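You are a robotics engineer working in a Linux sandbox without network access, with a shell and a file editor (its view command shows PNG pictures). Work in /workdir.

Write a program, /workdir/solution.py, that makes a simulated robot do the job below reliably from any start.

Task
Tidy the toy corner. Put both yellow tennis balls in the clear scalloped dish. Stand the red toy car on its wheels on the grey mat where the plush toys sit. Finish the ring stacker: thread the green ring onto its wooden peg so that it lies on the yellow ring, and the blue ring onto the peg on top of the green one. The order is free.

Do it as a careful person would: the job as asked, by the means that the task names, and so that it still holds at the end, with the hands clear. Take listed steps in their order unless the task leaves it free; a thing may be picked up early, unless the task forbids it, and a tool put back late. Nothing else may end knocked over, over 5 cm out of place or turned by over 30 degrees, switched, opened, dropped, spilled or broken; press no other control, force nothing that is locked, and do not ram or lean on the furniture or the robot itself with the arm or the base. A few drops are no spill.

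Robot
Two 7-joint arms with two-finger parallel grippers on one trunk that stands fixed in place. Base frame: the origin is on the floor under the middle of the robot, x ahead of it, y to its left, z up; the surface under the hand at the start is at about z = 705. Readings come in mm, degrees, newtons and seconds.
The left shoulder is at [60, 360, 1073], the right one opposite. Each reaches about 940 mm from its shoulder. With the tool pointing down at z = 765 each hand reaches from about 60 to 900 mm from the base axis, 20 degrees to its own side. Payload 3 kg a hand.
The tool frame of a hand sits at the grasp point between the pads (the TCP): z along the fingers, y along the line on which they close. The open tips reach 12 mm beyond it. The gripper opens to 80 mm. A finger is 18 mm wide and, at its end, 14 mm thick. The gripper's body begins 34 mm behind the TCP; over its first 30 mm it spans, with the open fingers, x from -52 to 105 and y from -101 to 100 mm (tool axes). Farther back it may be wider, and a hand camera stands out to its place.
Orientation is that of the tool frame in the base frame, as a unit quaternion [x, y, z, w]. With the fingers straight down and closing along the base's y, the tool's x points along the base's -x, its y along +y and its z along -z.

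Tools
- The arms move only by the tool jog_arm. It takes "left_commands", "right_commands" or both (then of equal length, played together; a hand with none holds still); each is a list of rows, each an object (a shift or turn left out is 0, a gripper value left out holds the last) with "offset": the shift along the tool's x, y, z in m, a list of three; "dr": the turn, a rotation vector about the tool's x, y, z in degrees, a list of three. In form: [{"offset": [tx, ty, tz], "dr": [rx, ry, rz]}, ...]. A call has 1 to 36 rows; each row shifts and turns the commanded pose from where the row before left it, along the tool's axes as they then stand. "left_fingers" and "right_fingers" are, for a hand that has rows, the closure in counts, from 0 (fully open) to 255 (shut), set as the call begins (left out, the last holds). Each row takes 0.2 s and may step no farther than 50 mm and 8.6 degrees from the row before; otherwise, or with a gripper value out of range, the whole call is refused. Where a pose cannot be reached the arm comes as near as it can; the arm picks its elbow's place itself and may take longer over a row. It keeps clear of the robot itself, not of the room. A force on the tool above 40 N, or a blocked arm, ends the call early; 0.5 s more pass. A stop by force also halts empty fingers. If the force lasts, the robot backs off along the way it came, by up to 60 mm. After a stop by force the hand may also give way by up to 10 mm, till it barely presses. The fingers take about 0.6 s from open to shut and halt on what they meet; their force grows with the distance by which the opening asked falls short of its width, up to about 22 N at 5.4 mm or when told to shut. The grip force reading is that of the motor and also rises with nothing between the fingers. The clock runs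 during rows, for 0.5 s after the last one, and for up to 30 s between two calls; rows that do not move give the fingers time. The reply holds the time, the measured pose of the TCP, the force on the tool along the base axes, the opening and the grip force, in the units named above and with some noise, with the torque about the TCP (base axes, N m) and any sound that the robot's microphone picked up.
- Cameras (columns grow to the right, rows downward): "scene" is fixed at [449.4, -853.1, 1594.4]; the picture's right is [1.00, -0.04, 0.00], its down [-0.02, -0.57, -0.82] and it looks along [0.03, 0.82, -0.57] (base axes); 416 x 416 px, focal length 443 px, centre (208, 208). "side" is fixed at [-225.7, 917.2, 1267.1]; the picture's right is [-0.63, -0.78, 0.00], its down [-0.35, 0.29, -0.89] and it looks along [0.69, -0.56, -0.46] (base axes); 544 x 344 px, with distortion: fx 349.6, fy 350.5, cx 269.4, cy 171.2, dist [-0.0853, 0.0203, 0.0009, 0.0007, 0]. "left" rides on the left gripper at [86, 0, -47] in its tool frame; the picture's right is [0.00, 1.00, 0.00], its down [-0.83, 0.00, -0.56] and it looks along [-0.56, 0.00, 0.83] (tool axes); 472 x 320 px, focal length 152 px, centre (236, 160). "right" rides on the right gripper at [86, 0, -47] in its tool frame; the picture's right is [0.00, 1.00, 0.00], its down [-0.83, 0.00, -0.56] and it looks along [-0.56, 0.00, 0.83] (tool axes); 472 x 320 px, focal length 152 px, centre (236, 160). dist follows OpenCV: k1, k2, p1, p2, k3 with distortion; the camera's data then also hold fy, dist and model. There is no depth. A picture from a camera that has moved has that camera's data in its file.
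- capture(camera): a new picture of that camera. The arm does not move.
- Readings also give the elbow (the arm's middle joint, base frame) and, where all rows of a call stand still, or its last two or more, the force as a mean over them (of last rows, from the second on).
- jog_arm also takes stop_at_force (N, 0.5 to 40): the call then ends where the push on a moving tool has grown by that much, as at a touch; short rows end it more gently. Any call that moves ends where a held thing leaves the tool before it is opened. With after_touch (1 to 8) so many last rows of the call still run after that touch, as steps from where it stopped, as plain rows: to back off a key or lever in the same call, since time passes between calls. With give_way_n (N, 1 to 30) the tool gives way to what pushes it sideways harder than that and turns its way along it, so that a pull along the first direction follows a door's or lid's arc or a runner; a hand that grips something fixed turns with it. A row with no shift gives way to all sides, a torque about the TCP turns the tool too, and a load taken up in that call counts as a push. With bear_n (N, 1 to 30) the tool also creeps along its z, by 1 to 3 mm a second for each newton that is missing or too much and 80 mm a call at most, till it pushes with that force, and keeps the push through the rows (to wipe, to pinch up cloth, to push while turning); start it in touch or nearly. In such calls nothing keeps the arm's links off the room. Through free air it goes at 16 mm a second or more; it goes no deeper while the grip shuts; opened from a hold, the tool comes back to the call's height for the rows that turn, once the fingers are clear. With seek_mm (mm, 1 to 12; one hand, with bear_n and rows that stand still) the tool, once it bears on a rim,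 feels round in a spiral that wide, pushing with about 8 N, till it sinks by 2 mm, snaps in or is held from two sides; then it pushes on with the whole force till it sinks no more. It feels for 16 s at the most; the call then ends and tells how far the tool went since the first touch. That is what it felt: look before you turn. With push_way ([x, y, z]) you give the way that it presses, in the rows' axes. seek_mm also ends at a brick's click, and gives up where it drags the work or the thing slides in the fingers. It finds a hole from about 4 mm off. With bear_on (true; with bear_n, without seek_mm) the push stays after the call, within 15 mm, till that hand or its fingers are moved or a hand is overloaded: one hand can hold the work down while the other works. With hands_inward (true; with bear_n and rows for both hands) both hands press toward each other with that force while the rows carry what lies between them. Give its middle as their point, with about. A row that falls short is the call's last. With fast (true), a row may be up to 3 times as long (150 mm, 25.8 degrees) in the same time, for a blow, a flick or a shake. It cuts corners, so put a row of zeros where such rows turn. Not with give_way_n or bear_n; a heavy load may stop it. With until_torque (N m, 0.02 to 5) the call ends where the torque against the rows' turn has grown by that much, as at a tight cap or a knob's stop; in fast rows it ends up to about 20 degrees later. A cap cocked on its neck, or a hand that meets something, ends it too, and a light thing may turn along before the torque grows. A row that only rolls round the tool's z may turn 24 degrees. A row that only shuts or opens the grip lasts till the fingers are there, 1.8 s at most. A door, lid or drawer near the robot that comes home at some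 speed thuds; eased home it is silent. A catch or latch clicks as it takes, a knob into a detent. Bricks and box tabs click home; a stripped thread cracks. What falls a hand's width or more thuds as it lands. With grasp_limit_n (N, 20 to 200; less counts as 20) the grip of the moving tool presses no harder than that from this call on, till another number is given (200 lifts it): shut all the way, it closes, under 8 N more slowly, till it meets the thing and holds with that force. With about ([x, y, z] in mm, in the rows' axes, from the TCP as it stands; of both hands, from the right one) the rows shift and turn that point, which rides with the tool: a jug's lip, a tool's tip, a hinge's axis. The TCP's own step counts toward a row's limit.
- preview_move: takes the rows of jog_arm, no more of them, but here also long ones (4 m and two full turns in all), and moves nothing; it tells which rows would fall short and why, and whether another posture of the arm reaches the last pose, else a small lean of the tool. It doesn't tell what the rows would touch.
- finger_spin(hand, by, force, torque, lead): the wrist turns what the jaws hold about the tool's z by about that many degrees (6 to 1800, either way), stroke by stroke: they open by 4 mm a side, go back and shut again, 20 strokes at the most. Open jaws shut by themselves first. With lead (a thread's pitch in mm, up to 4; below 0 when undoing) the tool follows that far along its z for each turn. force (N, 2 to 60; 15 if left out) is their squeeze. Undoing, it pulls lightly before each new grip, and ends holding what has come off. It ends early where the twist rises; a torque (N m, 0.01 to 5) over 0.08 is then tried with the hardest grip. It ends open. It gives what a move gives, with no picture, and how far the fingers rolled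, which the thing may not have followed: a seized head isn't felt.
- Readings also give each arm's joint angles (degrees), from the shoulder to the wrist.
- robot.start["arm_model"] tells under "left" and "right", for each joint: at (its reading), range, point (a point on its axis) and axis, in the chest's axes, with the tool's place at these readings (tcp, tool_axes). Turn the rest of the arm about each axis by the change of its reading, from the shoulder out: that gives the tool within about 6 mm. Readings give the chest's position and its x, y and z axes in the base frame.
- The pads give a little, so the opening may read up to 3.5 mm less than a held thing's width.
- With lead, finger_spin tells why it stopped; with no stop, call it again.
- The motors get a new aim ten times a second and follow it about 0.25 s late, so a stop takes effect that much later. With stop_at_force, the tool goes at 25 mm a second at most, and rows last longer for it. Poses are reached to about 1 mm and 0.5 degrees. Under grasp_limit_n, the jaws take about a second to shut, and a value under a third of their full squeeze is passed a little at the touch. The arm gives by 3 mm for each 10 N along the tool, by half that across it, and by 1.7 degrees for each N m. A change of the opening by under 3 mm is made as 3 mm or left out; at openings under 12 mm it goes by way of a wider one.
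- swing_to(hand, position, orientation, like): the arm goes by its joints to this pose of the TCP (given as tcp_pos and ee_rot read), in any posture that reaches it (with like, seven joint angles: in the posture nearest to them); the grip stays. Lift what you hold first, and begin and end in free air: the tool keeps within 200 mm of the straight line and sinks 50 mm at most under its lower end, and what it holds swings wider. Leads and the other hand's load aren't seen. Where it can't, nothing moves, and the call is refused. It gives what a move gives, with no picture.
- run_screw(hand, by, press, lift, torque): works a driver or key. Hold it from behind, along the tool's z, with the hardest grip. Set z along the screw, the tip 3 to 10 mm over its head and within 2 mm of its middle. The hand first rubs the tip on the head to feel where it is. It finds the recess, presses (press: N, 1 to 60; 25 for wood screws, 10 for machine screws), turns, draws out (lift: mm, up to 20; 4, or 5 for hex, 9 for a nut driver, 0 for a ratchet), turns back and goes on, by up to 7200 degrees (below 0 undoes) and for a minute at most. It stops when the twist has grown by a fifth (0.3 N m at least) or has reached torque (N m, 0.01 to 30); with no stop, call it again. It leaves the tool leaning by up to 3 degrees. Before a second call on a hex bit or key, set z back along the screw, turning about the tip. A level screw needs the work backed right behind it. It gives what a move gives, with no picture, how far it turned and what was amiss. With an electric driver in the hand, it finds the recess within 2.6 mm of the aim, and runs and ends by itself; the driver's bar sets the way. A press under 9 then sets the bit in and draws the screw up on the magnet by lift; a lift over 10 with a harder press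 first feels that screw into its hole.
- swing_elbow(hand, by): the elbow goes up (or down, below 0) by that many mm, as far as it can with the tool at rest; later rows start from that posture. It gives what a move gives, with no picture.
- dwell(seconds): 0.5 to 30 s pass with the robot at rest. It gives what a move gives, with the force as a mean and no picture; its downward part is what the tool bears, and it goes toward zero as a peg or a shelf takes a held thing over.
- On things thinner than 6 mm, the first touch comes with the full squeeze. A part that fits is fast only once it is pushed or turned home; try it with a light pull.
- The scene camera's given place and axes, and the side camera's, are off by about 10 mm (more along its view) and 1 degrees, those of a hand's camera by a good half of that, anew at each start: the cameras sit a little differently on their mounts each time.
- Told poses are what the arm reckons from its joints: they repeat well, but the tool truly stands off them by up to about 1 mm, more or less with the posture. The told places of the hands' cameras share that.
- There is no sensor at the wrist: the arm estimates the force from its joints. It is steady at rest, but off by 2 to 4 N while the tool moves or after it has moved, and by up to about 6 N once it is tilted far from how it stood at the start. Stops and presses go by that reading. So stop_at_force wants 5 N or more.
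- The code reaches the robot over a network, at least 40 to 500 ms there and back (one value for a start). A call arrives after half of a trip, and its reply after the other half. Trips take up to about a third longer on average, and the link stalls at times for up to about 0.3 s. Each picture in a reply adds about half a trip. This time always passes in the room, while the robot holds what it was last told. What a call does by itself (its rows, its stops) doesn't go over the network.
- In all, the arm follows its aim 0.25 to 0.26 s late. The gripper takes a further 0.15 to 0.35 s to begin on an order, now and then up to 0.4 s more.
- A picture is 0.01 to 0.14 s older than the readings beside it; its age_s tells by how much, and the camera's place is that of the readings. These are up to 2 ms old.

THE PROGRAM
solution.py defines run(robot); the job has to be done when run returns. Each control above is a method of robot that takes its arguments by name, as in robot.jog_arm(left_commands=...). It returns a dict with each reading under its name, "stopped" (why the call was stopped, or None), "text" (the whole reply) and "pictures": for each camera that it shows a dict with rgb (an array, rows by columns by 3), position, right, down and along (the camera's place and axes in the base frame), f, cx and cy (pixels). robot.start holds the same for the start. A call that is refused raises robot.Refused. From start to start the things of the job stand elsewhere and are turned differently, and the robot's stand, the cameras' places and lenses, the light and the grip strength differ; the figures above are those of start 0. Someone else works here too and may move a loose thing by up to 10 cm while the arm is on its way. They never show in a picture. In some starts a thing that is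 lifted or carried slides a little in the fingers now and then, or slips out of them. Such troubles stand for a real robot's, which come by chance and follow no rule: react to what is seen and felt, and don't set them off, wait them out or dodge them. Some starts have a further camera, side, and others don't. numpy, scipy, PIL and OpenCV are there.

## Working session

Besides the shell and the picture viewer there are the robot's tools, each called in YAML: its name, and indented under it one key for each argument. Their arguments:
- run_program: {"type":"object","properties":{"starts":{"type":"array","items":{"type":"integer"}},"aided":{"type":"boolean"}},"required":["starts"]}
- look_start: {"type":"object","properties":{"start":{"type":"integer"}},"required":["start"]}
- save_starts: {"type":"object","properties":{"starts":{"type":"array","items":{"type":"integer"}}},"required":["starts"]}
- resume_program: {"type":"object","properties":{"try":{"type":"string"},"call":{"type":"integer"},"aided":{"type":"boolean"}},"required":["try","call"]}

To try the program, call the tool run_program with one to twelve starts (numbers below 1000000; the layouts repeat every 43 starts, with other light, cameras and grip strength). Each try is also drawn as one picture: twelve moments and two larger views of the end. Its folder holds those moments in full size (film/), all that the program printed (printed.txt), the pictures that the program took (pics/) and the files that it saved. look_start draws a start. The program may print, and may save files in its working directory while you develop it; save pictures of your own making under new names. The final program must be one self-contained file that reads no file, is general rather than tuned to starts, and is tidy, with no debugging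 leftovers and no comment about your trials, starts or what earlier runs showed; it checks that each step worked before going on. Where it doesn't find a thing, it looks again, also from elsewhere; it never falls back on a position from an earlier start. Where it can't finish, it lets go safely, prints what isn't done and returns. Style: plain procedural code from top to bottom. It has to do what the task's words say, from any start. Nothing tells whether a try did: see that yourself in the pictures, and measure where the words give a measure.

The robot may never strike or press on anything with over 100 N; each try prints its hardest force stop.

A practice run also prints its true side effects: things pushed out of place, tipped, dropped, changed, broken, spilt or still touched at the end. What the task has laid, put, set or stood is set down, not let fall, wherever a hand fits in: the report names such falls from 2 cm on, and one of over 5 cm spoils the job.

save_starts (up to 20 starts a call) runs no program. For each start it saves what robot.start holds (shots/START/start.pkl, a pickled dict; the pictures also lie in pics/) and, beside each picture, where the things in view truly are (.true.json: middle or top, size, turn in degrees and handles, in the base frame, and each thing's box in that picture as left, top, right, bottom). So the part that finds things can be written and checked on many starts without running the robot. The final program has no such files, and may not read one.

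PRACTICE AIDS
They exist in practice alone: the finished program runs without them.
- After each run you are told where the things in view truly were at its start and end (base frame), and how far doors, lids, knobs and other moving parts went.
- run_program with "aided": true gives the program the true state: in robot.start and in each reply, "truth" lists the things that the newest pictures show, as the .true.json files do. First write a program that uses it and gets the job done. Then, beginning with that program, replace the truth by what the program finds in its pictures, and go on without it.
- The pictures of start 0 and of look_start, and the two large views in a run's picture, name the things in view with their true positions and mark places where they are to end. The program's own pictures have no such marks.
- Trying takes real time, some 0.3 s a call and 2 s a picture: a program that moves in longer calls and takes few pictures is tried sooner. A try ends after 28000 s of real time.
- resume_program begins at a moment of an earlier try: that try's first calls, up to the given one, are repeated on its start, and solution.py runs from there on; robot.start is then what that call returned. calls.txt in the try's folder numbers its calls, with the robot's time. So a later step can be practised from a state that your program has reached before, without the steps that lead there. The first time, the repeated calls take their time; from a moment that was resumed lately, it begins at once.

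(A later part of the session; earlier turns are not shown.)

```bash
cd /workdir; for r in 037_start100 038_start4 039_start4; do echo "== $r"; ls runs/$r; cut -c1-200 runs/$r/log.txt | head -90; done
```

```text
== 037_start100
calls.txt
film
film.png
heights.npy
log.txt
pics
pics.pkl
printed.txt
solution.py
  #1 t92 swing_to r   p [ 721.  -274.7  971.7] q [8, 21, 2, 109, -31, 40, -95] dq 1 F [0.4, 0.6, 1.3] w 80.0  
  #2 t94 swing_to r   p [ 499.6 -441.8  971. ] q [-2, -9, -5, 146, -18, 43, -84] dq 5 F [0.5, 0.5, 0.8] w 80.0  
 #3 look 1 right di(q0.80 d526)[-1.4 -3.4] st(q0.82 d339)[ 0.3 -3. ] ba(q0.92 d564)[0.6 0.2] gr(q1.00 d380)[-1.  -1.9] bl(q1.00 d363)[-0.4 -1.9]
  #4 t98 swing_to r   p [ 626.  -436.4  988.3] q [-1, 12, -4, 114, -8, 60, -44] dq 0 F [0.6, 0.5, 0.1] w 80.0  
  #5 t100 swing_to r   p [ 724.7 -393.3  971.8] q [0, 33, -3, 83, 1, 75, -4] dq 0 F [0.1, 0.8, 0.2] w 80.0  
 #6 look 2 right di(q0.89 d416)[-2.2 -1.7] ca(q1.00 d499)[-0.2 -0.3]y-0 r0 st(q0.64 d287)[-0.5  0.4] bl(q0.81 d351)[-1.2  1. ]
  #7 t104 swing_to r   p [ 479.5 -317.7  948.1] q [-1, -7, -4, 148, 45, 52, 53] dq 3 F [1.0, 1.2, 1.5] w 80.0  
 #8 look 3 right di(q0.90 d378)[-2.6 -1.8] ca(q1.00 d512)[-0.3 -0.1]y-0 r0 ba(q0.93 d378)[-0.3  1.4] gr(q0.88 d349)[-1.5  0.4] bl(q1.00 d335)[-1.1  0.5]
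  #9 t108 swing_to r   p [ 437.7 -405.5 1028.3] q [-13, -24, -2, 150, 23, 60, 14] dq 1 F [1.0, -0.7, 1.5] w 80.0  
  #10 t110 swing_to r   p [ 360.5 -500.1 1095.2] q [-28, -41, 2, 152, 2, 68, -26] dq 1 F [0.6, -0.2, 0.5] w 80.0  
  #11 t113 swing_to l   p [ 514.8  201.5 1003.5] q [-10, -10, 25, 142, 31, 42, 26] dq 2 F [-2.3, 1.5, -0.9] w 80.0  
  #12 t116 swing_to l   p [500.1 -74.9 948. ] q [38, 15, 5, 123, 55, 28, 86] dq 1 F [-2.1, 2.0, -0.4] w 80.0  
 #13 look 4 left di(q0.89 d333)[-3.1 -1.7] ca(q0.81 d443)[-0.5  0.4]y-0 r0 st(q0.76 d425)[-0.7  0.3] ba(q0.89 d326)[-0.7  1.3] gr(q0.68 d422)[-1.4  0.4] bl(q0.79 d402)[-1.1  0.1]
  #14 t119 swing_to l   p [ 621.8 -102.4  974.9] q [32, 34, 2, 87, 33, 56, 70] dq 0 F [-2.7, 0.7, -0.4] w 80.0  
  #15 t122 swing_to l   p [723.9  -6.2 970.9] q [28, 53, -3, 52, 13, 83, 53] dq 3 F [-1.8, 1.1, -0.3] w 80.0  
 #16 look 5 left ma(q0.51 d331)@[660. -14. 705.] di(q0.65 d308)[-2.8 -2. ] ca(q0.91 d338)[-1.   0.2]y-0 r0 ba(q0.62 d514)[-1.7  0.5]
  #17 t126 swing_to l   p [610.7  22.  959.8] q [36, 33, -3, 85, -7, 78, 9] dq 1 F [0.4, 0.5, 1.5] w 80.0  
  #18 t128 swing_to l   p [479.6  91.5 947.6] q [43, 14, -2, 119, -26, 73, -36] dq 2 F [1.5, -0.3, 1.6] w 80.0  
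 #19 look 6 left ma(q0.31 d403)@[660. -14. 705.] ca(q0.83 d485)[-1.2  0.4]y-0 r0 ba(q0.75 d354)[-2.4  1. ] ba(q0.65 d370)[-1.1  0.7]
t128 survey scene [ 4.   1.5 23.5] [-0.5 -0.   0.2] right [-5.9  0.5  2.2] [ 0.  -0.1 -0.2] left [-1.4 -2.8  0.2] [-0.2 -0.1 -0.1] side [-8.1 -1.8 -4.4] [-0.1  0.3  0.3] corner [660.  -13.6 705. ] (12
t128 plan_pick car@[821. -34. 736.] right place c4.8 head 37 lean 35 -> [785. 121. 736.] (0.9s)
  #20 t132 swing_to l   p [ 395.5    3.5 1212.8] q [-7, -26, 47, 117, 13, 75, 3] dq 2 F [-0.8, 0.5, 0.3] w 80.0  
  #21 t134 swing_to l   p [ 360.2  356.6 1094.7] q [-4, -48, 4, 156, 3, 71, -2] dq 0 F [-1.0, 0.1, 0.9] w 80.0  
  #22 t137 swing_to r   p [ 570.3 -446.2 1084.2] q [-16, -11, 8, 131, -6, 49, -79] dq 2 F [0.1, 1.1, 0.7] w 80.0  
  #23 t139 swing_to r   p [ 738.9 -271.4 1005.6] q [-8, 19, 17, 110, -12, 30, -134] dq 0 F [1.7, -0.2, 2.3] w 80.0  
  #24 t142 swing_to r   p [795.6 -52.4 889.8] q [2, 49, 23, 90, -19, 11, -187] dq 0 F [1.8, 0.2, 1.8] w 80.0  
 #25 look 7 right ma(q0.48 d318)@[660. -14. 705.] di(q0.48 d314)[-2.4 -1.6] ca(q0.99 d241)[0.9 2. ]y0 r0
t142 plan_pick car@[823. -32. 736.] right place c3.1 head 37 lean 35 -> [775. 136. 736.] (0.9s)
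  #26 t144 jog_arm r 1  p [797.7 -51.9 889.4] q [1, 50, 24, 89, -19, 12, -188]  F [0.5, -0.1, 1.3] w 80.0  
  #27 t148 jog_arm r 20  p [798.  -51.1 790.3] q [4, 62, 20, 83, -22, 6, -187]  F [1.4, 0.1, 2.4] w 80.0  
 #28 look 8 right ca(q0.98 d142)[-0.8  0.7]y0 r0
  #29 t151 jog_arm r 10  p [818.6 -35.3 749.1] q [7, 72, 21, 69, -22, 9, -189]  F [2.1, 1.4, 2.9] w 80.0  
  #30 t152 jog_arm r 1 255 p [818.5 -35.5 748.8] q [7, 72, 21, 69, -22, 9, -188]  F [2.1, 1.4, 2.5] w 38.1  
t152 grasp car right place True (0.3s)
  #31 t157 jog_arm r 13  p [774.  134.6 767.4] q [29, 78, 9, 50, -19, 18, -169]  F [2.2, 0.3, 0.0] w 38.1  
 #32 look 9 right caH[-0.1 -0.5 -0.4]y1 r-0
      moved toy car [822.0, -34.0, 736.0] -> [777.0, 137.0, 755.0]
t157 carry place [774.8 136.  736. ] (1.5s)
  #33 t159 jog_arm r 1  p [771.9 134.  766.5] q [29, 77, 8, 52, -19, 17, -168]  F [2.0, 0.7, 0.1] w 38.1  
  #34 t160 jog_arm r 8  p [771.9 133.9 748.8] q [30, 81, 9, 48, -19, 17, -169]  F [2.4, -0.5, 2.4] w 38.1 stopped in row 7 (right hand): the force on the tool changed by as much as was asked; the comm
t160 glide short by [-0.1 -0.2 14. ] (0.0s)
t160 lower True z -0.0 (0.0s)
  #35 t163 jog_arm r 1 0 p [771.6 134.8 747.5] q [30, 81, 9, 48, -19, 17, -169]  F [1.2, -0.4, 2.7] w 79.5  
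  #36 t165 jog_arm r 10  p [748.3 119.  888.7] q [26, 54, 10, 76, -22, 16, -164]  F [2.8, -1.2, 2.3] w 79.5  
 #37 look 10 right ma(q0.56 d338)@[660. -14. 705.] ca(q1.00 d240)[1.4 2.3]y0 r0 ba(q0.90 d415)[-2.   1.3]
      moved toy car [777.0, 137.0, 755.0] -> [775.0, 136.0, 736.0]
  #38 t169 swing_to r   p [702.3 137.4 910.9] q [41, 56, -4, 58, -5, 56, -138] dq 1 F [0.8, 1.1, 2.0] w 79.5  
 #39 look 11 right ma(q0.67 d334)@[659. -14. 705.] di(q0.48 d379)[-2.8 -1.9] ca(q0.98 d238)[0.9 2.2]y0 r0 ba(q0.74 d492)[-1.2  0.7] gr(q0.69 d695)[-1.6 -0. ]
t169 check_on car True (1.5s)
  #40 t172 swing_to r   p [ 670.4 -300.2 1103.2] q [7, 8, -1, 105, -2, 62, -82] dq 0 F [0.9, 0.7, 1.5] w 79.5  
  #41 t174 swing_to r   p [ 359.9 -500.6 1094.8] q [-28, -41, 2, 152, 2, 68, -27] dq 1 F [1.1, 0.4, 0.2] w 79.5  
end t174 pics 11 cpu 22
scene [ 4.1  1.  22.7] [-0.5 -0.   0.2] right [-5.9  0.8  1.6] [ 0.1 -0.1 -0.3] left [-1.2 -2.7 -0. ] [-0.2 -0.1 -0.1] side [-8.7 -2.1 -5.1] [-0.1  0.3  0.3]
== 038_start4
calls.txt
film
film.png
heights.npy
log.txt
pics
pics.pkl
printed.txt
solution.py
  #1 t160 swing_to l   p [ 628.3  370.2 1060.1] q [-23, 8, 20, 109, 6, 70, -64] dq 1 F [-0.1, 1.1, 0.1] w 55.1  
  #2 t162 swing_to l   p [ 359.5  479.9 1094.9] q [-23, -43, 1, 154, 1, 69, -23] dq 1 F [-0.4, -0.1, 1.1] w 55.1  
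  #3 t166 swing_to r   p [ 499.8 -236.5  970.9] q [19, -5, 0, 140, -15, 50, -61] dq 1 F [-1.3, 0.6, -0.5] w 80.2  
 #4 look 1 right di(q0.91 d449)[-2.4 -3.4] ba(q0.58 d498)[-2.3  2.1] gr(q1.00 d327)[-0. -0.] bl(q1.00 d363)[1. 1.] st(q0.92 d498)[1.7 0.4]
  #5 t169 swing_to r   p [ 628.3 -211.6  986.2] q [18, 16, -2, 109, -6, 64, -25] dq 1 F [-1.4, 0.2, 1.2] w 80.2  
  #6 t171 swing_to r   p [ 724.2 -191.8  971.3] q [14, 37, -1, 77, 4, 78, 12] dq 0 F [-1.5, 0.7, 1.3] w 80.2  
 #7 look 2 right di(q0.73 d360)[-3.9 -3.1] bl(q0.99 d329)[-1.1  1.1] st(q0.86 d371)[-2.4  1.1]
  #8 t175 swing_to r   p [ 612.  -103.2  975.1] q [19, 18, 0, 111, 30, 57, 40] dq 1 F [-0.4, -0.2, 1.8] w 80.2  
  #9 t177 swing_to r   p [ 479.7 -117.8  948.2] q [21, -2, 3, 144, 58, 37, 68] dq 4 F [-1.7, -0.9, 1.3] w 80.2  
 #10 look 3 right di(q0.87 d338)[-3.4 -3.2] ba(q0.88 d349)[-2.1  1.4] gr(q0.72 d413)[-1.   0.3] bl(q1.00 d361)[-0.9  0.4] st(q0.91 d516)[-2.3  0.5]
  #11 t181 swing_to r   p [ 476.2 -309.6 1037.5] q [-2, -22, 2, 148, 29, 53, 21] dq 0 F [-1.2, 0.1, 0.0] w 80.2  
  #12 t183 swing_to r   p [ 359.7 -500.  1094.8] q [-28, -41, 2, 152, 2, 69, -27] dq 1 F [-2.1, 1.3, -0.3] w 80.2  
  #13 t186 swing_to l   p [ 513.1  246.2 1055. ] q [5, -16, 3, 142, 30, 50, 28] dq 1 F [-1.1, 0.3, 1.6] w 55.1  
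  #14 t188 swing_to l   p [500.1 -17.8 947.6] q [33, 10, 5, 130, 57, 30, 80] dq 3 F [-1.6, 0.3, 1.2] w 55.1  
 #15 look 4 left di(q0.81 d331)[-3.  -2.3] gr(q0.80 d421)[-1.2  0.4] bl(q1.00 d363)[-0.8  0.4] st(q0.83 d503)[-2.3  0.8]
  #16 t193 swing_to l   p [734.4 158.2 971.3] q [16, 42, -1, 70, 4, 80, 15] dq 1 F [-0.1, -0.3, 0.4] w 55.1  
 #17 look 5 left ma(q0.61 d343)@[712. 186. 705.] di(q0.75 d348)[-2.1 -2.1] bl(q0.49 d471)[-0.6  0.4] st(q0.70 d506)[-1.6  0.7] ba(q0.72 d369)[-0.3  0.7]
  #18 t197 swing_to l   p [632.  210.4 994.6] q [13, 16, 3, 108, -7, 64, -23] dq 4 F [-0.7, 0.2, -0.7] w 55.1  
  #19 t199 swing_to l   p [479.5 261.4 971.8] q [17, -10, -1, 145, -15, 49, -63] dq 0 F [0.6, 0.3, -0.3] w 55.1  
 #20 look 6 left ma(q0.55 d440)@[711. 186. 705.] di(q0.57 d483)[-2.7 -2.2] bl(q0.64 d642)[-0.6  0.1] ba(q0.90 d313)[-0.8 -0.5]
t199 survey scene [ 3.4  0.8 19.1] [-0.1  0.4  0.1] right [-0.7 -3.2 -2. ] [ 0.6  0.1 -0.2] left [ 1.2 -2.8 -9.6] [ 0.2 -0.   0.3] side [-1.7  0.2  8.7] [ 0.9  0.4 -0.6] corner [710.6 185.5 705. ] (13
  #21 t203 swing_to l   p [560.4 -74.6 971. ] q [45, 30, -2, 89, -8, 69, -43] dq 2 F [1.1, -0.8, 0.6] w 55.1  
 #22 look 7 left di(q0.77 d313)[-2.7 -2. ] ba(q0.89 d369)[-1.6  0.5] gr(q0.51 d476)[-1.3 -0.3] bl(q0.96 d382)[-0.7 -0.2] st(q0.66 d472)[-1.8  1.2]
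 #23 look 8 scene ma(q0.57 d1206)@[711. 186. 705.] di(q0.82 d1093)[-2.6 -2.1] ba(q0.81 d1236)[-1.5  0.6] gr(q1.00 d1043)[-1.3 -0.4] bl(q1.00 d1033)[-0.8 -0.1] st(q0.68 d913)[-1.7  1.2] ba(q0.88 d1332)
  #24 t210 swing_to l   p [ 555.9  279.  1094.8] q [16, -6, -6, 122, -4, 69, -33] dq 6 F [-0.8, -0.1, -0.5] w 55.1  
  #25 t212 swing_to l   p [ 359.8  480.3 1095.3] q [-23, -43, 1, 154, 1, 69, -23] dq 1 F [0.1, -0.4, -1.1] w 55.1  
  #26 t215 swing_to r   p [ 512.4 -307.2 1060.9] q [8, -16, 0, 138, -7, 57, -61] dq 0 F [-2.4, -0.6, 0.3] w 80.2  
  #27 t218 swing_to r   p [496.    6.5 971.5] q [45, 9, -2, 124, -16, 45, -96] dq 0 F [-3.0, -0.5, 0.5] w 80.2  
 #28 look 9 right di(q0.78 d308)[-2.5 -2. ] ba(q0.86 d373)[-1.2  0.6] gr(q0.59 d451)[-1.2 -0.7] bl(q0.88 d358)[-0.6 -0.2] ba(q0.85 d464)[-1.  -0.1] ca(q0.96 d433)[-0.5  0.5]y-1 r-112tilt112
 #29 look 10 scene ma(q0.60 d1207)@[711. 186. 705.] di(q0.82 d1094)[-2.4 -2. ] ba(q0.83 d1236)[-1.2  0.7] gr(q1.00 d1043)[-1.1 -0.7] bl(q1.00 d1033)[-0.7 -0.2] st(q0.72 d913)[-1.5  1.3] ba(q0.88 d1332
t218 plan_pick car@[752. 216. 734.] NONE (2.7s)
  #30 t227 swing_to r   p [ 512.4 -309.4 1061.4] q [9, -16, -1, 138, -8, 57, -61] dq 0 F [-1.9, 1.0, 0.5] w 80.2  
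  #31 t230 swing_to r   p [ 360.6 -499.6 1094.5] q [-28, -41, 3, 153, 2, 68, -27] dq 1 F [-1.6, 1.2, 1.6] w 80.2  
  #32 t234 swing_to l   p [ 605.   431.4 1116.7] q [-12, 0, 2, 111, 6, 72, 18] dq 2 F [-0.4, 0.7, 0.9] w 55.1  
  #33 t236 swing_to l   p [788.4 280.6 970.7] q [4, 43, 0, 68, 11, 74, 60] dq 1 F [-0.3, 0.4, 0.6] w 55.1  
 #34 look 11 left ma(q0.63 d340)@[710. 187. 705.] ba(q0.93 d397)[-1.1  0.1] ca(q0.65 d307)[-1.6  0.2]y-0 r-112tilt112
t236 approach car FAILED (6.9s)
t236 plan_pick car@[750. 215. 734.] NONE (3.0s)
  #35 t246 swing_to l   p [ 605.9  430.1 1116.6] q [-7, 0, -2, 111, 6, 72, 18] dq 3 F [-1.2, 0.0, 1.1] w 55.1  
  #36 t248 swing_to l   p [ 360.4  480.  1095.3] q [-23, -43, 1, 154, 1, 69, -23] dq 1 F [1.0, -0.7, 0.7] w 55.1  
  #37 t252 swing_to r   p [ 703.1 -295.4 1121.4] q [10, 9, -2, 103, -11, 57, -74] dq 1 F [-1.9, -0.4, 0.0] w 80.2  
  #38 t255 swing_to r   p [705.5 214.  948. ] q [49, 60, -7, 53, -25, 46, -120] dq 1 F [-2.9, 1.4, 1.2] w 80.2  
 #39 look 12 right ma(q0.63 d335)@[711. 187. 705.] di(q0.47 d395)[-2.1 -2. ] st(q0.68 d517)[-1.3  1.3] ba(q0.88 d396)[-1.   0.4] ca(q0.95 d301)[-1.2  0.2]y-1 r-112tilt112
t255 approach car FAILED (7.5s)
t255 plan_pick car@[751. 215. 734.] NONE (2.9s)
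  #40 t264 swing_to r   p [ 702.5 -295.1 1121.7] q [11, 9, -3, 103, -12, 57, -73] dq 1 F [-1.8, 1.9, 0.3] w 80.2  
  #41 t268 swing_to r   p [ 361.1 -500.5 1094.8] q [-28, -41, 3, 152, 2, 68, -26] dq 1 F [-2.8, 1.8, 1.2] w 80.2  
  #42 t271 swing_to l   p [ 644.3  395.3 1138.1] q [-6, 7, 4, 98, -2, 79, -32] dq 5 F [-0.2, -0.5, -0.1] w 55.1  
  #43 t274 swing_to l   p [788.  151.5 971.5] q [19, 57, -1, 43, -7, 89, -41] dq 2 F [-0.6, 0.7, 0.2] w 55.1  
 #44 look 13 left ma(q0.41 d343)@[711. 186. 705.] di(q0.41 d405)[-2.2 -1.9] ba(q0.61 d519)[-1.2  0.6] gr(q0.56 d699)[-1.  -0.9] st(q0.81 d522)[-1.3  1.3] ca(q0.95 d308)[-1.1 -0.2]y-1 r-112tilt112
t274 approach car FAILED (6.8s)
t274 plan_pick car@[751. 215. 734.] NONE (2.9s)
  #45 t284 swing_to l   p [775.9 195.5 953.3] q [9, 46, 0, 67, 16, 75, 14] dq 0 F [-1.0, 1.0, 0.0] w 55.1  
  #46 t286 swing_to l   p [751.1 259.6 947. ] q [-2, 34, 3, 91, 38, 60, 70] dq 0 F [-0.4, 0.4, 0.3] w 55.1  
 #47 look 14 left ma(q0.58 d344)@[711. 186. 705.] di(q0.48 d402)[-2.1 -2.2] ba(q0.67 d520)[-1.1  0.6] ba(q0.87 d401)[-1.   0.4] ca(q0.93 d309)[-1.  -0.2]y-1 r-112tilt112
t286 approach car FAILED (5.0s)
t286 plan_pick car@[751. 215. 734.] NONE (2.8s)
  #48 t293 swing_to l   p [788.5 278.9 971.3] q [5, 43, -2, 69, 12, 74, 59] dq 2 F [-0.4, 0.5, 1.2] w 55.1  
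 #49 look 15 left ma(q0.63 d341)@[711. 186. 705.] ba(q0.90 d398)[-1.   0.5] ca(q0.94 d307)[-1.  -0.3]y-1 r-112tilt112
t293 approach car FAILED (5.8s)
t293 plan_pick car@[751. 215. 734.] NONE (2.3s)
  #50 t300 swing_to l   p [751.2 288.8 971.3] q [4, 31, -1, 90, 14, 59, 86] dq 1 F [-0.1, -0.1, -0.3] w 55.1  
 #51 look 16 left ma(q0.63 d341)@[711. 186. 705.] ba(q0.88 d401)[-1.   0.5] ca(q0.95 d307)[-1.1 -0.3]y-1 r-112tilt112
t300 approach car FAILED (5.7s)
t300 plan_pick car@[751. 215. 734.] NONE (2.7s)
 #52 look 17 left ma(q0.62 d341)@[711. 186. 705.] di(q0.31 d394)[-2.  -1.9] ba(q0.88 d401)[-1.1  0.5] ca(q0.96 d307)[-1.  -0.3]y-1 r-112tilt112
t300 approach car FAILED (6.2s)
t300 plan_pick car@[751. 215. 734.] NONE (2.8s)
  #53 t316 swing_to l   p [784.  216.3 971.3] q [11, 44, -1, 67, 4, 73, 22] dq 1 F [-0.6, 0.6, 0.2] w 55.1  
  #54 t318 swing_to l   p [787.8 150.3 971.6] q [19, 57, -2, 44, -6, 88, -41] dq 1 F [0.0, 1.6, 0.0] w 55.1  
 #55 look 18 left ma(q0.41 d343)@[711. 186. 705.] di(q0.43 d406)[-2.2 -2. ] ba(q0.62 d518)[-1.1  0.6] gr(q0.56 d698)[-1.  -0.9] st(q0.88 d523)[-1.3  1.4] ca(q0.95 d307)[-1.  -0.5]y-1 r-112tilt112
t318 approach car FAILED (5.8s)
t318 plan_pick car@[751. 215. 734.] NONE (2.7s)
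  #56 t325 swing_to l   p [788.2 150.2 970.6] q [19, 57, -2, 43, -6, 89, -41] dq 1 F [-0.9, 0.9, 0.3] w 55.1  
 #57 look 19 left ma(q0.41 d342)@[711. 186. 705.] di(q0.49 d401)[-2.1 -1.8] ba(q0.50 d517)[-1.1  0.5] gr(q0.55 d700)[-0.9 -1. ] st(q0.81 d522)[-1.3  1.4] ca(q0.95 d307)[-1.  -0.5]y-1 r-112tilt112
t325 approach car FAILED (5.6s)
t325 plan_pick car@[751. 215. 734.] NONE (2.7s)
  #58 t332 swing_to l   p [788.2 150.2 970.6] q [19, 57, -2, 43, -6, 89, -41] dq 1 F [-0.9, 1.0, 0.3] w 55.1  
 #59 look 20 left ma(q0.41 d342)@[710. 186. 705.] di(q0.49 d402)[-2.1 -1.7] ba(q0.58 d517)[-1.1  0.5] gr(q0.60 d701)[-0.9 -1. ] st(q0.89 d522)[-1.3  1.5] ca(q0.95 d307)[-1.  -0.5]y-1 r-112tilt112
t332 approach car FAILED (5.6s)
t332 plan_pick car@[751. 214. 734.] NONE (2.7s)
  #60 t339 swing_to l   p [788.2 150.2 970.6] q [19, 57, -2, 43, -6, 89, -41] dq 1 F [-0.8, 0.9, 0.3] w 55.1  
 #61 look 21 left ma(q0.41 d342)@[711. 186. 705.] di(q0.42 d405)[-2.1 -1.7] ba(q0.52 d518)[-1.1  0.5] gr(q0.58 d701)[-0.9 -1. ] st(q0.85 d522)[-1.3  1.6] ca(q0.95 d307)[-1.  -0.5]y-1 r-112tilt112
t339 approach car FAILED (5.7s)
t339 plan_pick car@[751. 214. 734.] NONE (3.0s)
  #62 t348 swing_to l   p [714.3 149.7 971.4] q [21, 29, -1, 94, -14, 56, -92] dq 1 F [-0.5, -0.6, -0.7] w 55.1  
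 #63 look 22 left ma(q0.50 d344)@[711. 186. 705.] di(q0.45 d409)[-2.  -1.9] ba(q0.51 d521)[-1.1  0.5] st(q0.57 d519)[-1.3  1.6] ba(q0.89 d401)[-1.2  0.6] ca(q0.94 d307)[-1.  -0.6]y-1 r-112tilt112
t348 approach car FAILED (6.6s)
t348 plan_pick car@[751. 214. 734.] NONE (2.9s)
  #64 t357 swing_to l   p [738.8 191.1 953.4] q [13, 36, 1, 82, -1, 66, -42] dq 1 F [-0.5, 0.8, -0.3] w 55.1  
== 039_start4
calls.txt
film
film.png
heights.npy
log.txt
pics
pics.pkl
printed.txt
solution.py
  #1 t213 swing_to l   p [ 560.9  391.2 1047.5] q [-17, -5, 8, 128, 23, 61, -70] dq 3 F [-0.8, -0.4, 1.6] w 54.3  
  #2 t215 swing_to l   p [ 360.2  479.8 1095.5] q [-24, -43, 2, 153, 1, 69, -23] dq 1 F [-0.4, -0.3, 0.0] w 54.3  
  #3 t218 swing_to r   p [ 500.3 -242.6  970.6] q [19, -5, -1, 140, -15, 50, -62] dq 0 F [-1.5, 0.5, 0.8] w 80.2  
 #4 look 1 right di(q0.94 d455)[-2.7 -4.3] ba(q0.55 d500)[-1.9 -1. ] gr(q1.00 d327)[-0.  -0.5] bl(q1.00 d367)[1.1 0.5] st(q0.89 d500)[ 1.3 -0.2]
  #5 t222 swing_to r   p [ 628.8 -216.4  986.3] q [18, 16, -2, 109, -5, 64, -25] dq 1 F [-0.6, 0.5, 1.7] w 80.2  
  #6 t224 swing_to r   p [ 724.7 -193.2  970. ] q [15, 37, -2, 77, 4, 77, 12] dq 1 F [-0.2, 0.3, 1.7] w 80.2  
 #7 look 2 right di(q0.77 d358)[-3.9 -3.5] bl(q1.00 d327)[-1.   0.9] st(q0.86 d374)[-1.9  1.2]
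  #8 t228 swing_to r   p [ 613.  -104.9  974.4] q [17, 18, 2, 111, 30, 57, 40] dq 3 F [-1.3, 0.2, 1.4] w 80.2  
  #9 t230 swing_to r   p [ 479.6 -117.7  948. ] q [20, -2, 5, 144, 58, 37, 67] dq 5 F [-0.8, 1.2, 2.1] w 80.2  
 #10 look 3 right di(q0.88 d338)[-3.2 -2.8] ba(q0.87 d348)[-1.8  0.8] gr(q0.81 d414)[-1.   0.2] bl(q1.00 d361)[-0.7  0.5] st(q0.85 d517)[-1.6  0.7]
  #11 t234 swing_to r   p [ 476.1 -310.1 1036.8] q [-3, -22, 3, 148, 29, 53, 21] dq 0 F [-1.5, 0.5, 2.1] w 80.2  
  #12 t236 swing_to r   p [ 359.9 -500.5 1095.3] q [-28, -41, 2, 152, 2, 69, -26] dq 1 F [-1.2, 1.8, 1.7] w 80.2  
  #13 t239 swing_to l   p [ 512.3  246.7 1054.9] q [6, -16, 2, 142, 29, 50, 28] dq 0 F [-0.1, 1.1, 1.4] w 54.3  
  #14 t241 swing_to l   p [499.7 -17.5 948. ] q [33, 10, 5, 130, 57, 30, 80] dq 3 F [-0.7, 0.2, 2.0] w 54.3  
 #15 look 4 left di(q0.90 d338)[-3.  -2.6] gr(q0.77 d424)[-1.2  0.1] bl(q1.00 d364)[-0.6  0.5] st(q0.83 d509)[-1.7  0.5]
  #16 t246 swing_to l   p [734.2 157.3 970.6] q [17, 42, -1, 70, 4, 80, 14] dq 0 F [-1.8, 0.9, -0.6] w 54.3  
 #17 look 5 left ma(q0.74 d344)@[713. 186. 705.] di(q0.73 d350)[-2.3 -2.4] bl(q0.46 d485)[-0.7  0.2] st(q0.71 d506)[-1.6  0.5] ba(q0.73 d369)[-0.1  0.2]
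  #18 t250 swing_to l   p [631.4 211.1 994.7] q [17, 16, -1, 108, -6, 64, -24] dq 0 F [0.5, 0.0, -0.2] w 54.3  
  #19 t252 swing_to l   p [480.  262.  970.8] q [16, -10, 0, 145, -15, 49, -63] dq 1 F [-0.1, -1.0, 0.0] w 54.3  
 #20 look 6 left ma(q0.68 d439)@[712. 186. 705.] di(q0.57 d482)[-2.9 -2.5] bl(q0.58 d642)[-0.7 -0.1] ba(q0.90 d312)[-0.7 -0.2]
t252 survey scene [ 0.6  0.8 19.3] [-0.1  0.5  0. ] right [-0.8 -3.5 -1.8] [ 0.6  0.1 -0.1] left [ 1.6 -3.8 -9.5] [ 0.  -0.1  0.3] side [-1.9  0.9  8.8] [ 0.9  0.4 -0.6] corner [711.6 185.8 705. ] (13
  #21 t256 swing_to l   p [710.8  89.3 910.9] q [28, 40, -4, 82, -10, 63, -60] dq 1 F [-0.1, -0.7, -0.8] w 54.3  
 #22 look 7 left ma(q0.42 d278)@[711. 186. 705.] di(q0.53 d316)[-2.4 -2.3] ba(q0.74 d441)[-1.4  0.1]
  #23 t260 swing_to l   p [ 594.5  361.4 1080.5] q [5, -1, -4, 118, -4, 66, -42] dq 4 F [-0.8, -0.8, -0.5] w 54.3  
  #24 t263 swing_to l   p [ 359.6  479.8 1095.2] q [-23, -43, 1, 153, 1, 69, -23] dq 1 F [0.0, -0.3, 1.0] w 54.3  
  #25 t266 swing_to r   p [ 678.  -295.1 1121.8] q [12, 10, -3, 100, -13, 69, -59] dq 0 F [-2.3, 0.2, 0.0] w 80.2  
  #26 t269 swing_to r   p [672.5 186.3 957.5] q [52, 60, -7, 47, -29, 69, -92] dq 2 F [-2.1, 0.3, 0.5] w 80.2  
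 #27 look 8 right ma(q0.51 d343)@[712. 187. 705.] di(q0.62 d367)[-1.9 -2.3] bl(q0.49 d503)[-0.8 -0.3] st(q0.52 d503)[-1.2  0.7] ba(q0.86 d397)[-0.3  0.1]
t269 forget car@[711. 164. 736.] (0.0s)
t269 check_on car False (3.9s)
  #28 t272 swing_to r   p [672.5 187.5 948.9] q [52, 60, -7, 48, -29, 68, -91] dq 2 F [-3.0, -0.2, 2.4] w 80.2  
 #29 look 9 right ma(q0.53 d333)@[712. 187. 705.] di(q0.63 d359)[-1.5 -2.4] bl(q0.43 d495)[-0.8 -0.5] st(q0.51 d493)[-1.1  0.8] ba(q0.88 d390)[-0.1  0.3] ca(q0.95 d300)[0.9 0.7]y-1 r-90tilt90
 #30 look 10 scene ma(q0.68 d1207)@[712. 187. 705.] di(q0.80 d1094)[-1.5 -2.4] ba(q0.83 d1237)[-0.9  0.2] gr(q1.00 d1044)[-1.2 -0.3] bl(q1.00 d1034)[-0.9 -0.4] st(q0.71 d913)[-1.   0.7] ba(q0.88 d1333
t272 plan_pick car@[713. 165. 736.] left drag c16.9 head 101 lean 20 -> [690. 230. 736.] (1.1s)
  #31 t278 jog_arm l 1 0 p [ 359.9  480.1 1095.4] q [-23, -43, 1, 153, 1, 69, -23]  F [-0.3, -1.3, 0.0] w 80.2  
  #32 t281 swing_to r   p [ 678.8 -293.4 1119.6] q [13, 10, -4, 100, -14, 68, -59] dq 1 F [-2.5, 0.7, 0.7] w 80.2  
  #33 t283 swing_to r   p [ 359.9 -500.2 1095.1] q [-28, -41, 2, 152, 2, 69, -27] dq 1 F [-0.8, 0.2, 1.8] w 80.2  
  #34 t286 swing_to l   p [ 608.   396.7 1091.9] q [-2, 2, 0, 111, -6, 72, -39] dq 3 F [-0.7, 0.2, -0.5] w 80.2  
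  #35 t289 swing_to l   p [753.  160.6 917.8] q [25, 48, -7, 69, -12, 75, -55] dq 0 F [0.3, -0.6, -0.7] w 80.2  
 #36 look 11 left ma(q0.62 d300)@[712. 187. 705.] di(q0.33 d379)[-1.7 -2.6] ba(q0.66 d493)[-0.8  0.3] ba(q0.91 d355)[0.  0.3] ca(q0.94 d274)[ 1.  -0.1]y-1 r-90tilt90
t289 plan_pick car@[713. 165. 736.] left drag c16.2 head 101 lean 20 -> [720. 215. 736.] (1.1s)
  #37 t292 jog_arm l 1  p [753.  160.9 917.9] q [25, 48, -7, 69, -12, 74, -55]  F [0.0, -1.0, 0.1] w 80.2  
  #38 t293 jog_arm l 1 80 p [752.9 160.8 918.2] q [25, 48, -7, 69, -12, 75, -55]  F [0.1, 1.0, 0.1] w 55.1  
  #39 t298 jog_arm l 21  p [752.7 161.4 817.6] q [24, 56, -6, 69, -13, 66, -52]  F [0.4, 0.3, -0.7] w 55.1  
 #40 look 12 left ma(q0.52 d202)@[712. 186. 705.]
  #41 t302 jog_arm l 7  p [753.5 161.5 917.3] q [24, 48, -6, 68, -13, 75, -55]  F [0.7, 0.4, -0.9] w 55.1  
t302 grasp car left drag False (1.0s)
t302 plan_pick car@[713. 165. 736.] left drag c16.6 head 41 lean 20 -> [720. 245. 736.] (1.2s)
  #42 t305 jog_arm l 1 0 p [753.7 161.4 918.7] q [24, 48, -6, 68, -13, 75, -55]  F [-0.2, 0.8, -0.8] w 80.2  
  #43 t307 swing_to l   p [682.4 119.2 917.8] q [30, 28, -7, 106, -23, 40, -97] dq 2 F [1.2, -0.6, -0.3] w 80.2  
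 #44 look 13 left ma(q0.58 d296)@[712. 186. 705.] di(q0.57 d336)[-1.6 -2.7] st(q0.61 d468)[-1.2  0.7] ba(q0.88 d374)[-0.4  0.2] ca(q0.92 d265)[ 0.2 -0.6]y-0 r-90tilt90
t307 plan_pick car@[712. 164. 736.] left drag c16.4 head 42 lean 20 -> [720. 245. 736.] (1.2s)
  #45 t312 jog_arm l 1  p [682.7 117.3 917.5] q [30, 28, -7, 106, -23, 40, -97]  F [0.3, -0.3, 0.5] w 80.2  
  #46 t313 jog_arm l 1 80 p [682.7 117.4 917.6] q [30, 28, -7, 106, -23, 40, -97]  F [0.3, -0.2, 0.6] w 55.1  
  #47 t318 jog_arm l 20  p [683.4 118.1 818.4] q [31, 39, -8, 105, -27, 31, -91]  F [0.5, -0.2, -0.3] w 55.1  
 #48 look 14 left ma(q0.31 d199)@[712. 186. 705.] ba(q0.88 d312)[-0.5  0.2] ca(q0.94 d167)[ 0.5 -0.5]y-1 r-90tilt90
  #49 t322 jog_arm l 11  p [695.1 129.4 770. ] q [29, 46, -8, 101, -27, 28, -92]  F [0.1, 0.3, 0.7] w 55.1  
  #50 t324 jog_arm l 1 255 p [695.  129.2 770.1] q [29, 46, -8, 101, -27, 28, -92]  F [0.2, 0.1, 0.6] w 31.9  
t324 grasp car left drag True (1.1s)
  #51 t328 jog_arm l 9  p [686.8 194.  770.2] q [26, 42, -11, 109, -28, 22, -95]  F [2.2, -1.3, -0.9] w 31.9  
t328 carry drag [704.2 229.4 736. ] (1.2s)
  #52 t329 jog_arm l 1 80 p [686.9 194.  770.2] q [26, 42, -11, 109, -28, 22, -95]  F [2.0, -1.4, -1.0] w 55.1  
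  #53 t332 jog_arm l 10  p [674.4 183.3 917.4] q [25, 23, -7, 114, -25, 36, -100]  F [0.5, -0.8, -0.3] w 55.1  
 #54 look 15 left ma(q0.63 d299)@[711. 186. 705.] di(q0.40 d372)[-1.3 -2.9] st(q0.66 d527)[-1.2  0.7] ba(q0.89 d348)[-0.6  0.3] ca(q0.96 d266)[-0.7 -0.9]y-1 r-90tilt90
      moved toy car [712.0, 165.0, 736.0] -> [725.0, 204.0, 736.0]
t332 plan_pick car@[724. 203. 736.] left roll c3.0 head 81 lean 41 -> [724. 203. 736.] (0.6s)
  #55 t336 jog_arm l 1 0 p [674.5 183.4 917.4] q [25, 23, -7, 114, -25, 36, -100]  F [0.5, -0.8, -0.2] w 80.2  
  #56 t339 swing_to l   p [762.5 218.4 908.8] q [-8, 45, 15, 81, 34, 64, -114] dq 1 F [-0.8, 0.7, 1.2] w 80.2  
 #57 look 16 left ba(q0.57 d509)[-0.9  0.3] st(q0.87 d557)[-1.2  0.6]
t339 approach car FAILED (4.3s)
  #58 t346 swing_to l   p [756.  177.6 892.1] q [7, 48, 5, 72, 14, 69, -76] dq 0 F [-0.9, 0.9, 0.6] w 80.2  
  #59 t347 swing_to l   p [761.4 138.8 911.3] q [21, 50, -3, 64, -5, 75, -39] dq 1 F [0.4, 1.5, -0.9] w 80.2  
 #60 look 17 left ma(q0.40 d279)@[711. 186. 705.] di(q0.42 d345)[-1.6 -2.8] gr(q0.52 d655)[-1.1 -0.3] st(q0.71 d499)[-1.1  0.8] ca(q0.97 d247)[-0.6 -0.7]y-1 r-90tilt90
t347 check_on car True (2.8s)
t347 plan_pick car@[724. 203. 736.] left roll c3.1 head 81 lean 41 -> [724. 203. 736.] (0.6s)
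  #61 t353 swing_to l   p [756.  177.  894.6] q [6, 48, 6, 72, 14, 70, -76] dq 1 F [-1.1, 0.8, -0.1] w 80.2  
  #62 t354 swing_to l   p [762.8 219.  908.6] q [-8, 45, 14, 81, 35, 64, -115] dq 0 F [-1.1, 0.9, 1.5] w 80.2  
 #63 look 18 left ba(q0.55 d512)[-1.   0.2] st(q0.80 d558)[-1.1  0.7]
t354 approach car FAILED (4.1s)
  #64 t360 swing_to l   p [756.6 176.9 893. ] q [8, 48, 4, 72, 16, 70, -77] dq 0 F [-0.3, 1.0, -0.4] w 80.2  
  #65 t362 swing_to l   p [761.6 138.8 911.2] q [22, 51, -4, 63, -5, 75, -39] dq 0 F [0.2, 0.3, -0.2] w 80.2  
 #66 look 19 left ma(q0.40 d280)@[711. 185. 705.] di(q0.39 d346)[-1.8 -2.8] gr(q0.52 d655)[-1.2 -0.3] st(q0.73 d495)[-1.1  0.8] ca(q0.97 d248)[-0.6 -1.1]y-1 r-90tilt90
t362 check_on car True (2.7s)
t362 plan_pick car@[724. 203. 736.] left roll c3.1 head 81 lean 41 -> [724. 203. 736.] (0.5s)
  #67 t367 swing_to l   p [756.1 177.  893.8] q [6, 48, 6, 72, 14, 70, -76] dq 1 F [0.0, 0.8, -0.3] w 80.2  
  #68 t369 swing_to l   p [762.8 218.1 909.4] q [-8, 45, 14, 81, 35, 64, -114] dq 0 F [-1.7, 0.1, 2.1] w 80.2  
 #69 look 20 left st(q0.85 d558)[-1.1  0.8]
t369 approach car FAILED (3.6s)
  #70 t375 swing_to l   p [756.7 176.9 894.3] q [7, 48, 5, 72, 15, 70, -77] dq 0 F [-0.8, 0.7, 0.0] w 80.2  
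  #71 t377 swing_to l   p [761.5 139.2 910.5] q [22, 51, -5, 64, -4, 75, -39] dq 1 F [0.3, 0.0, 0.2] w 80.2  
```

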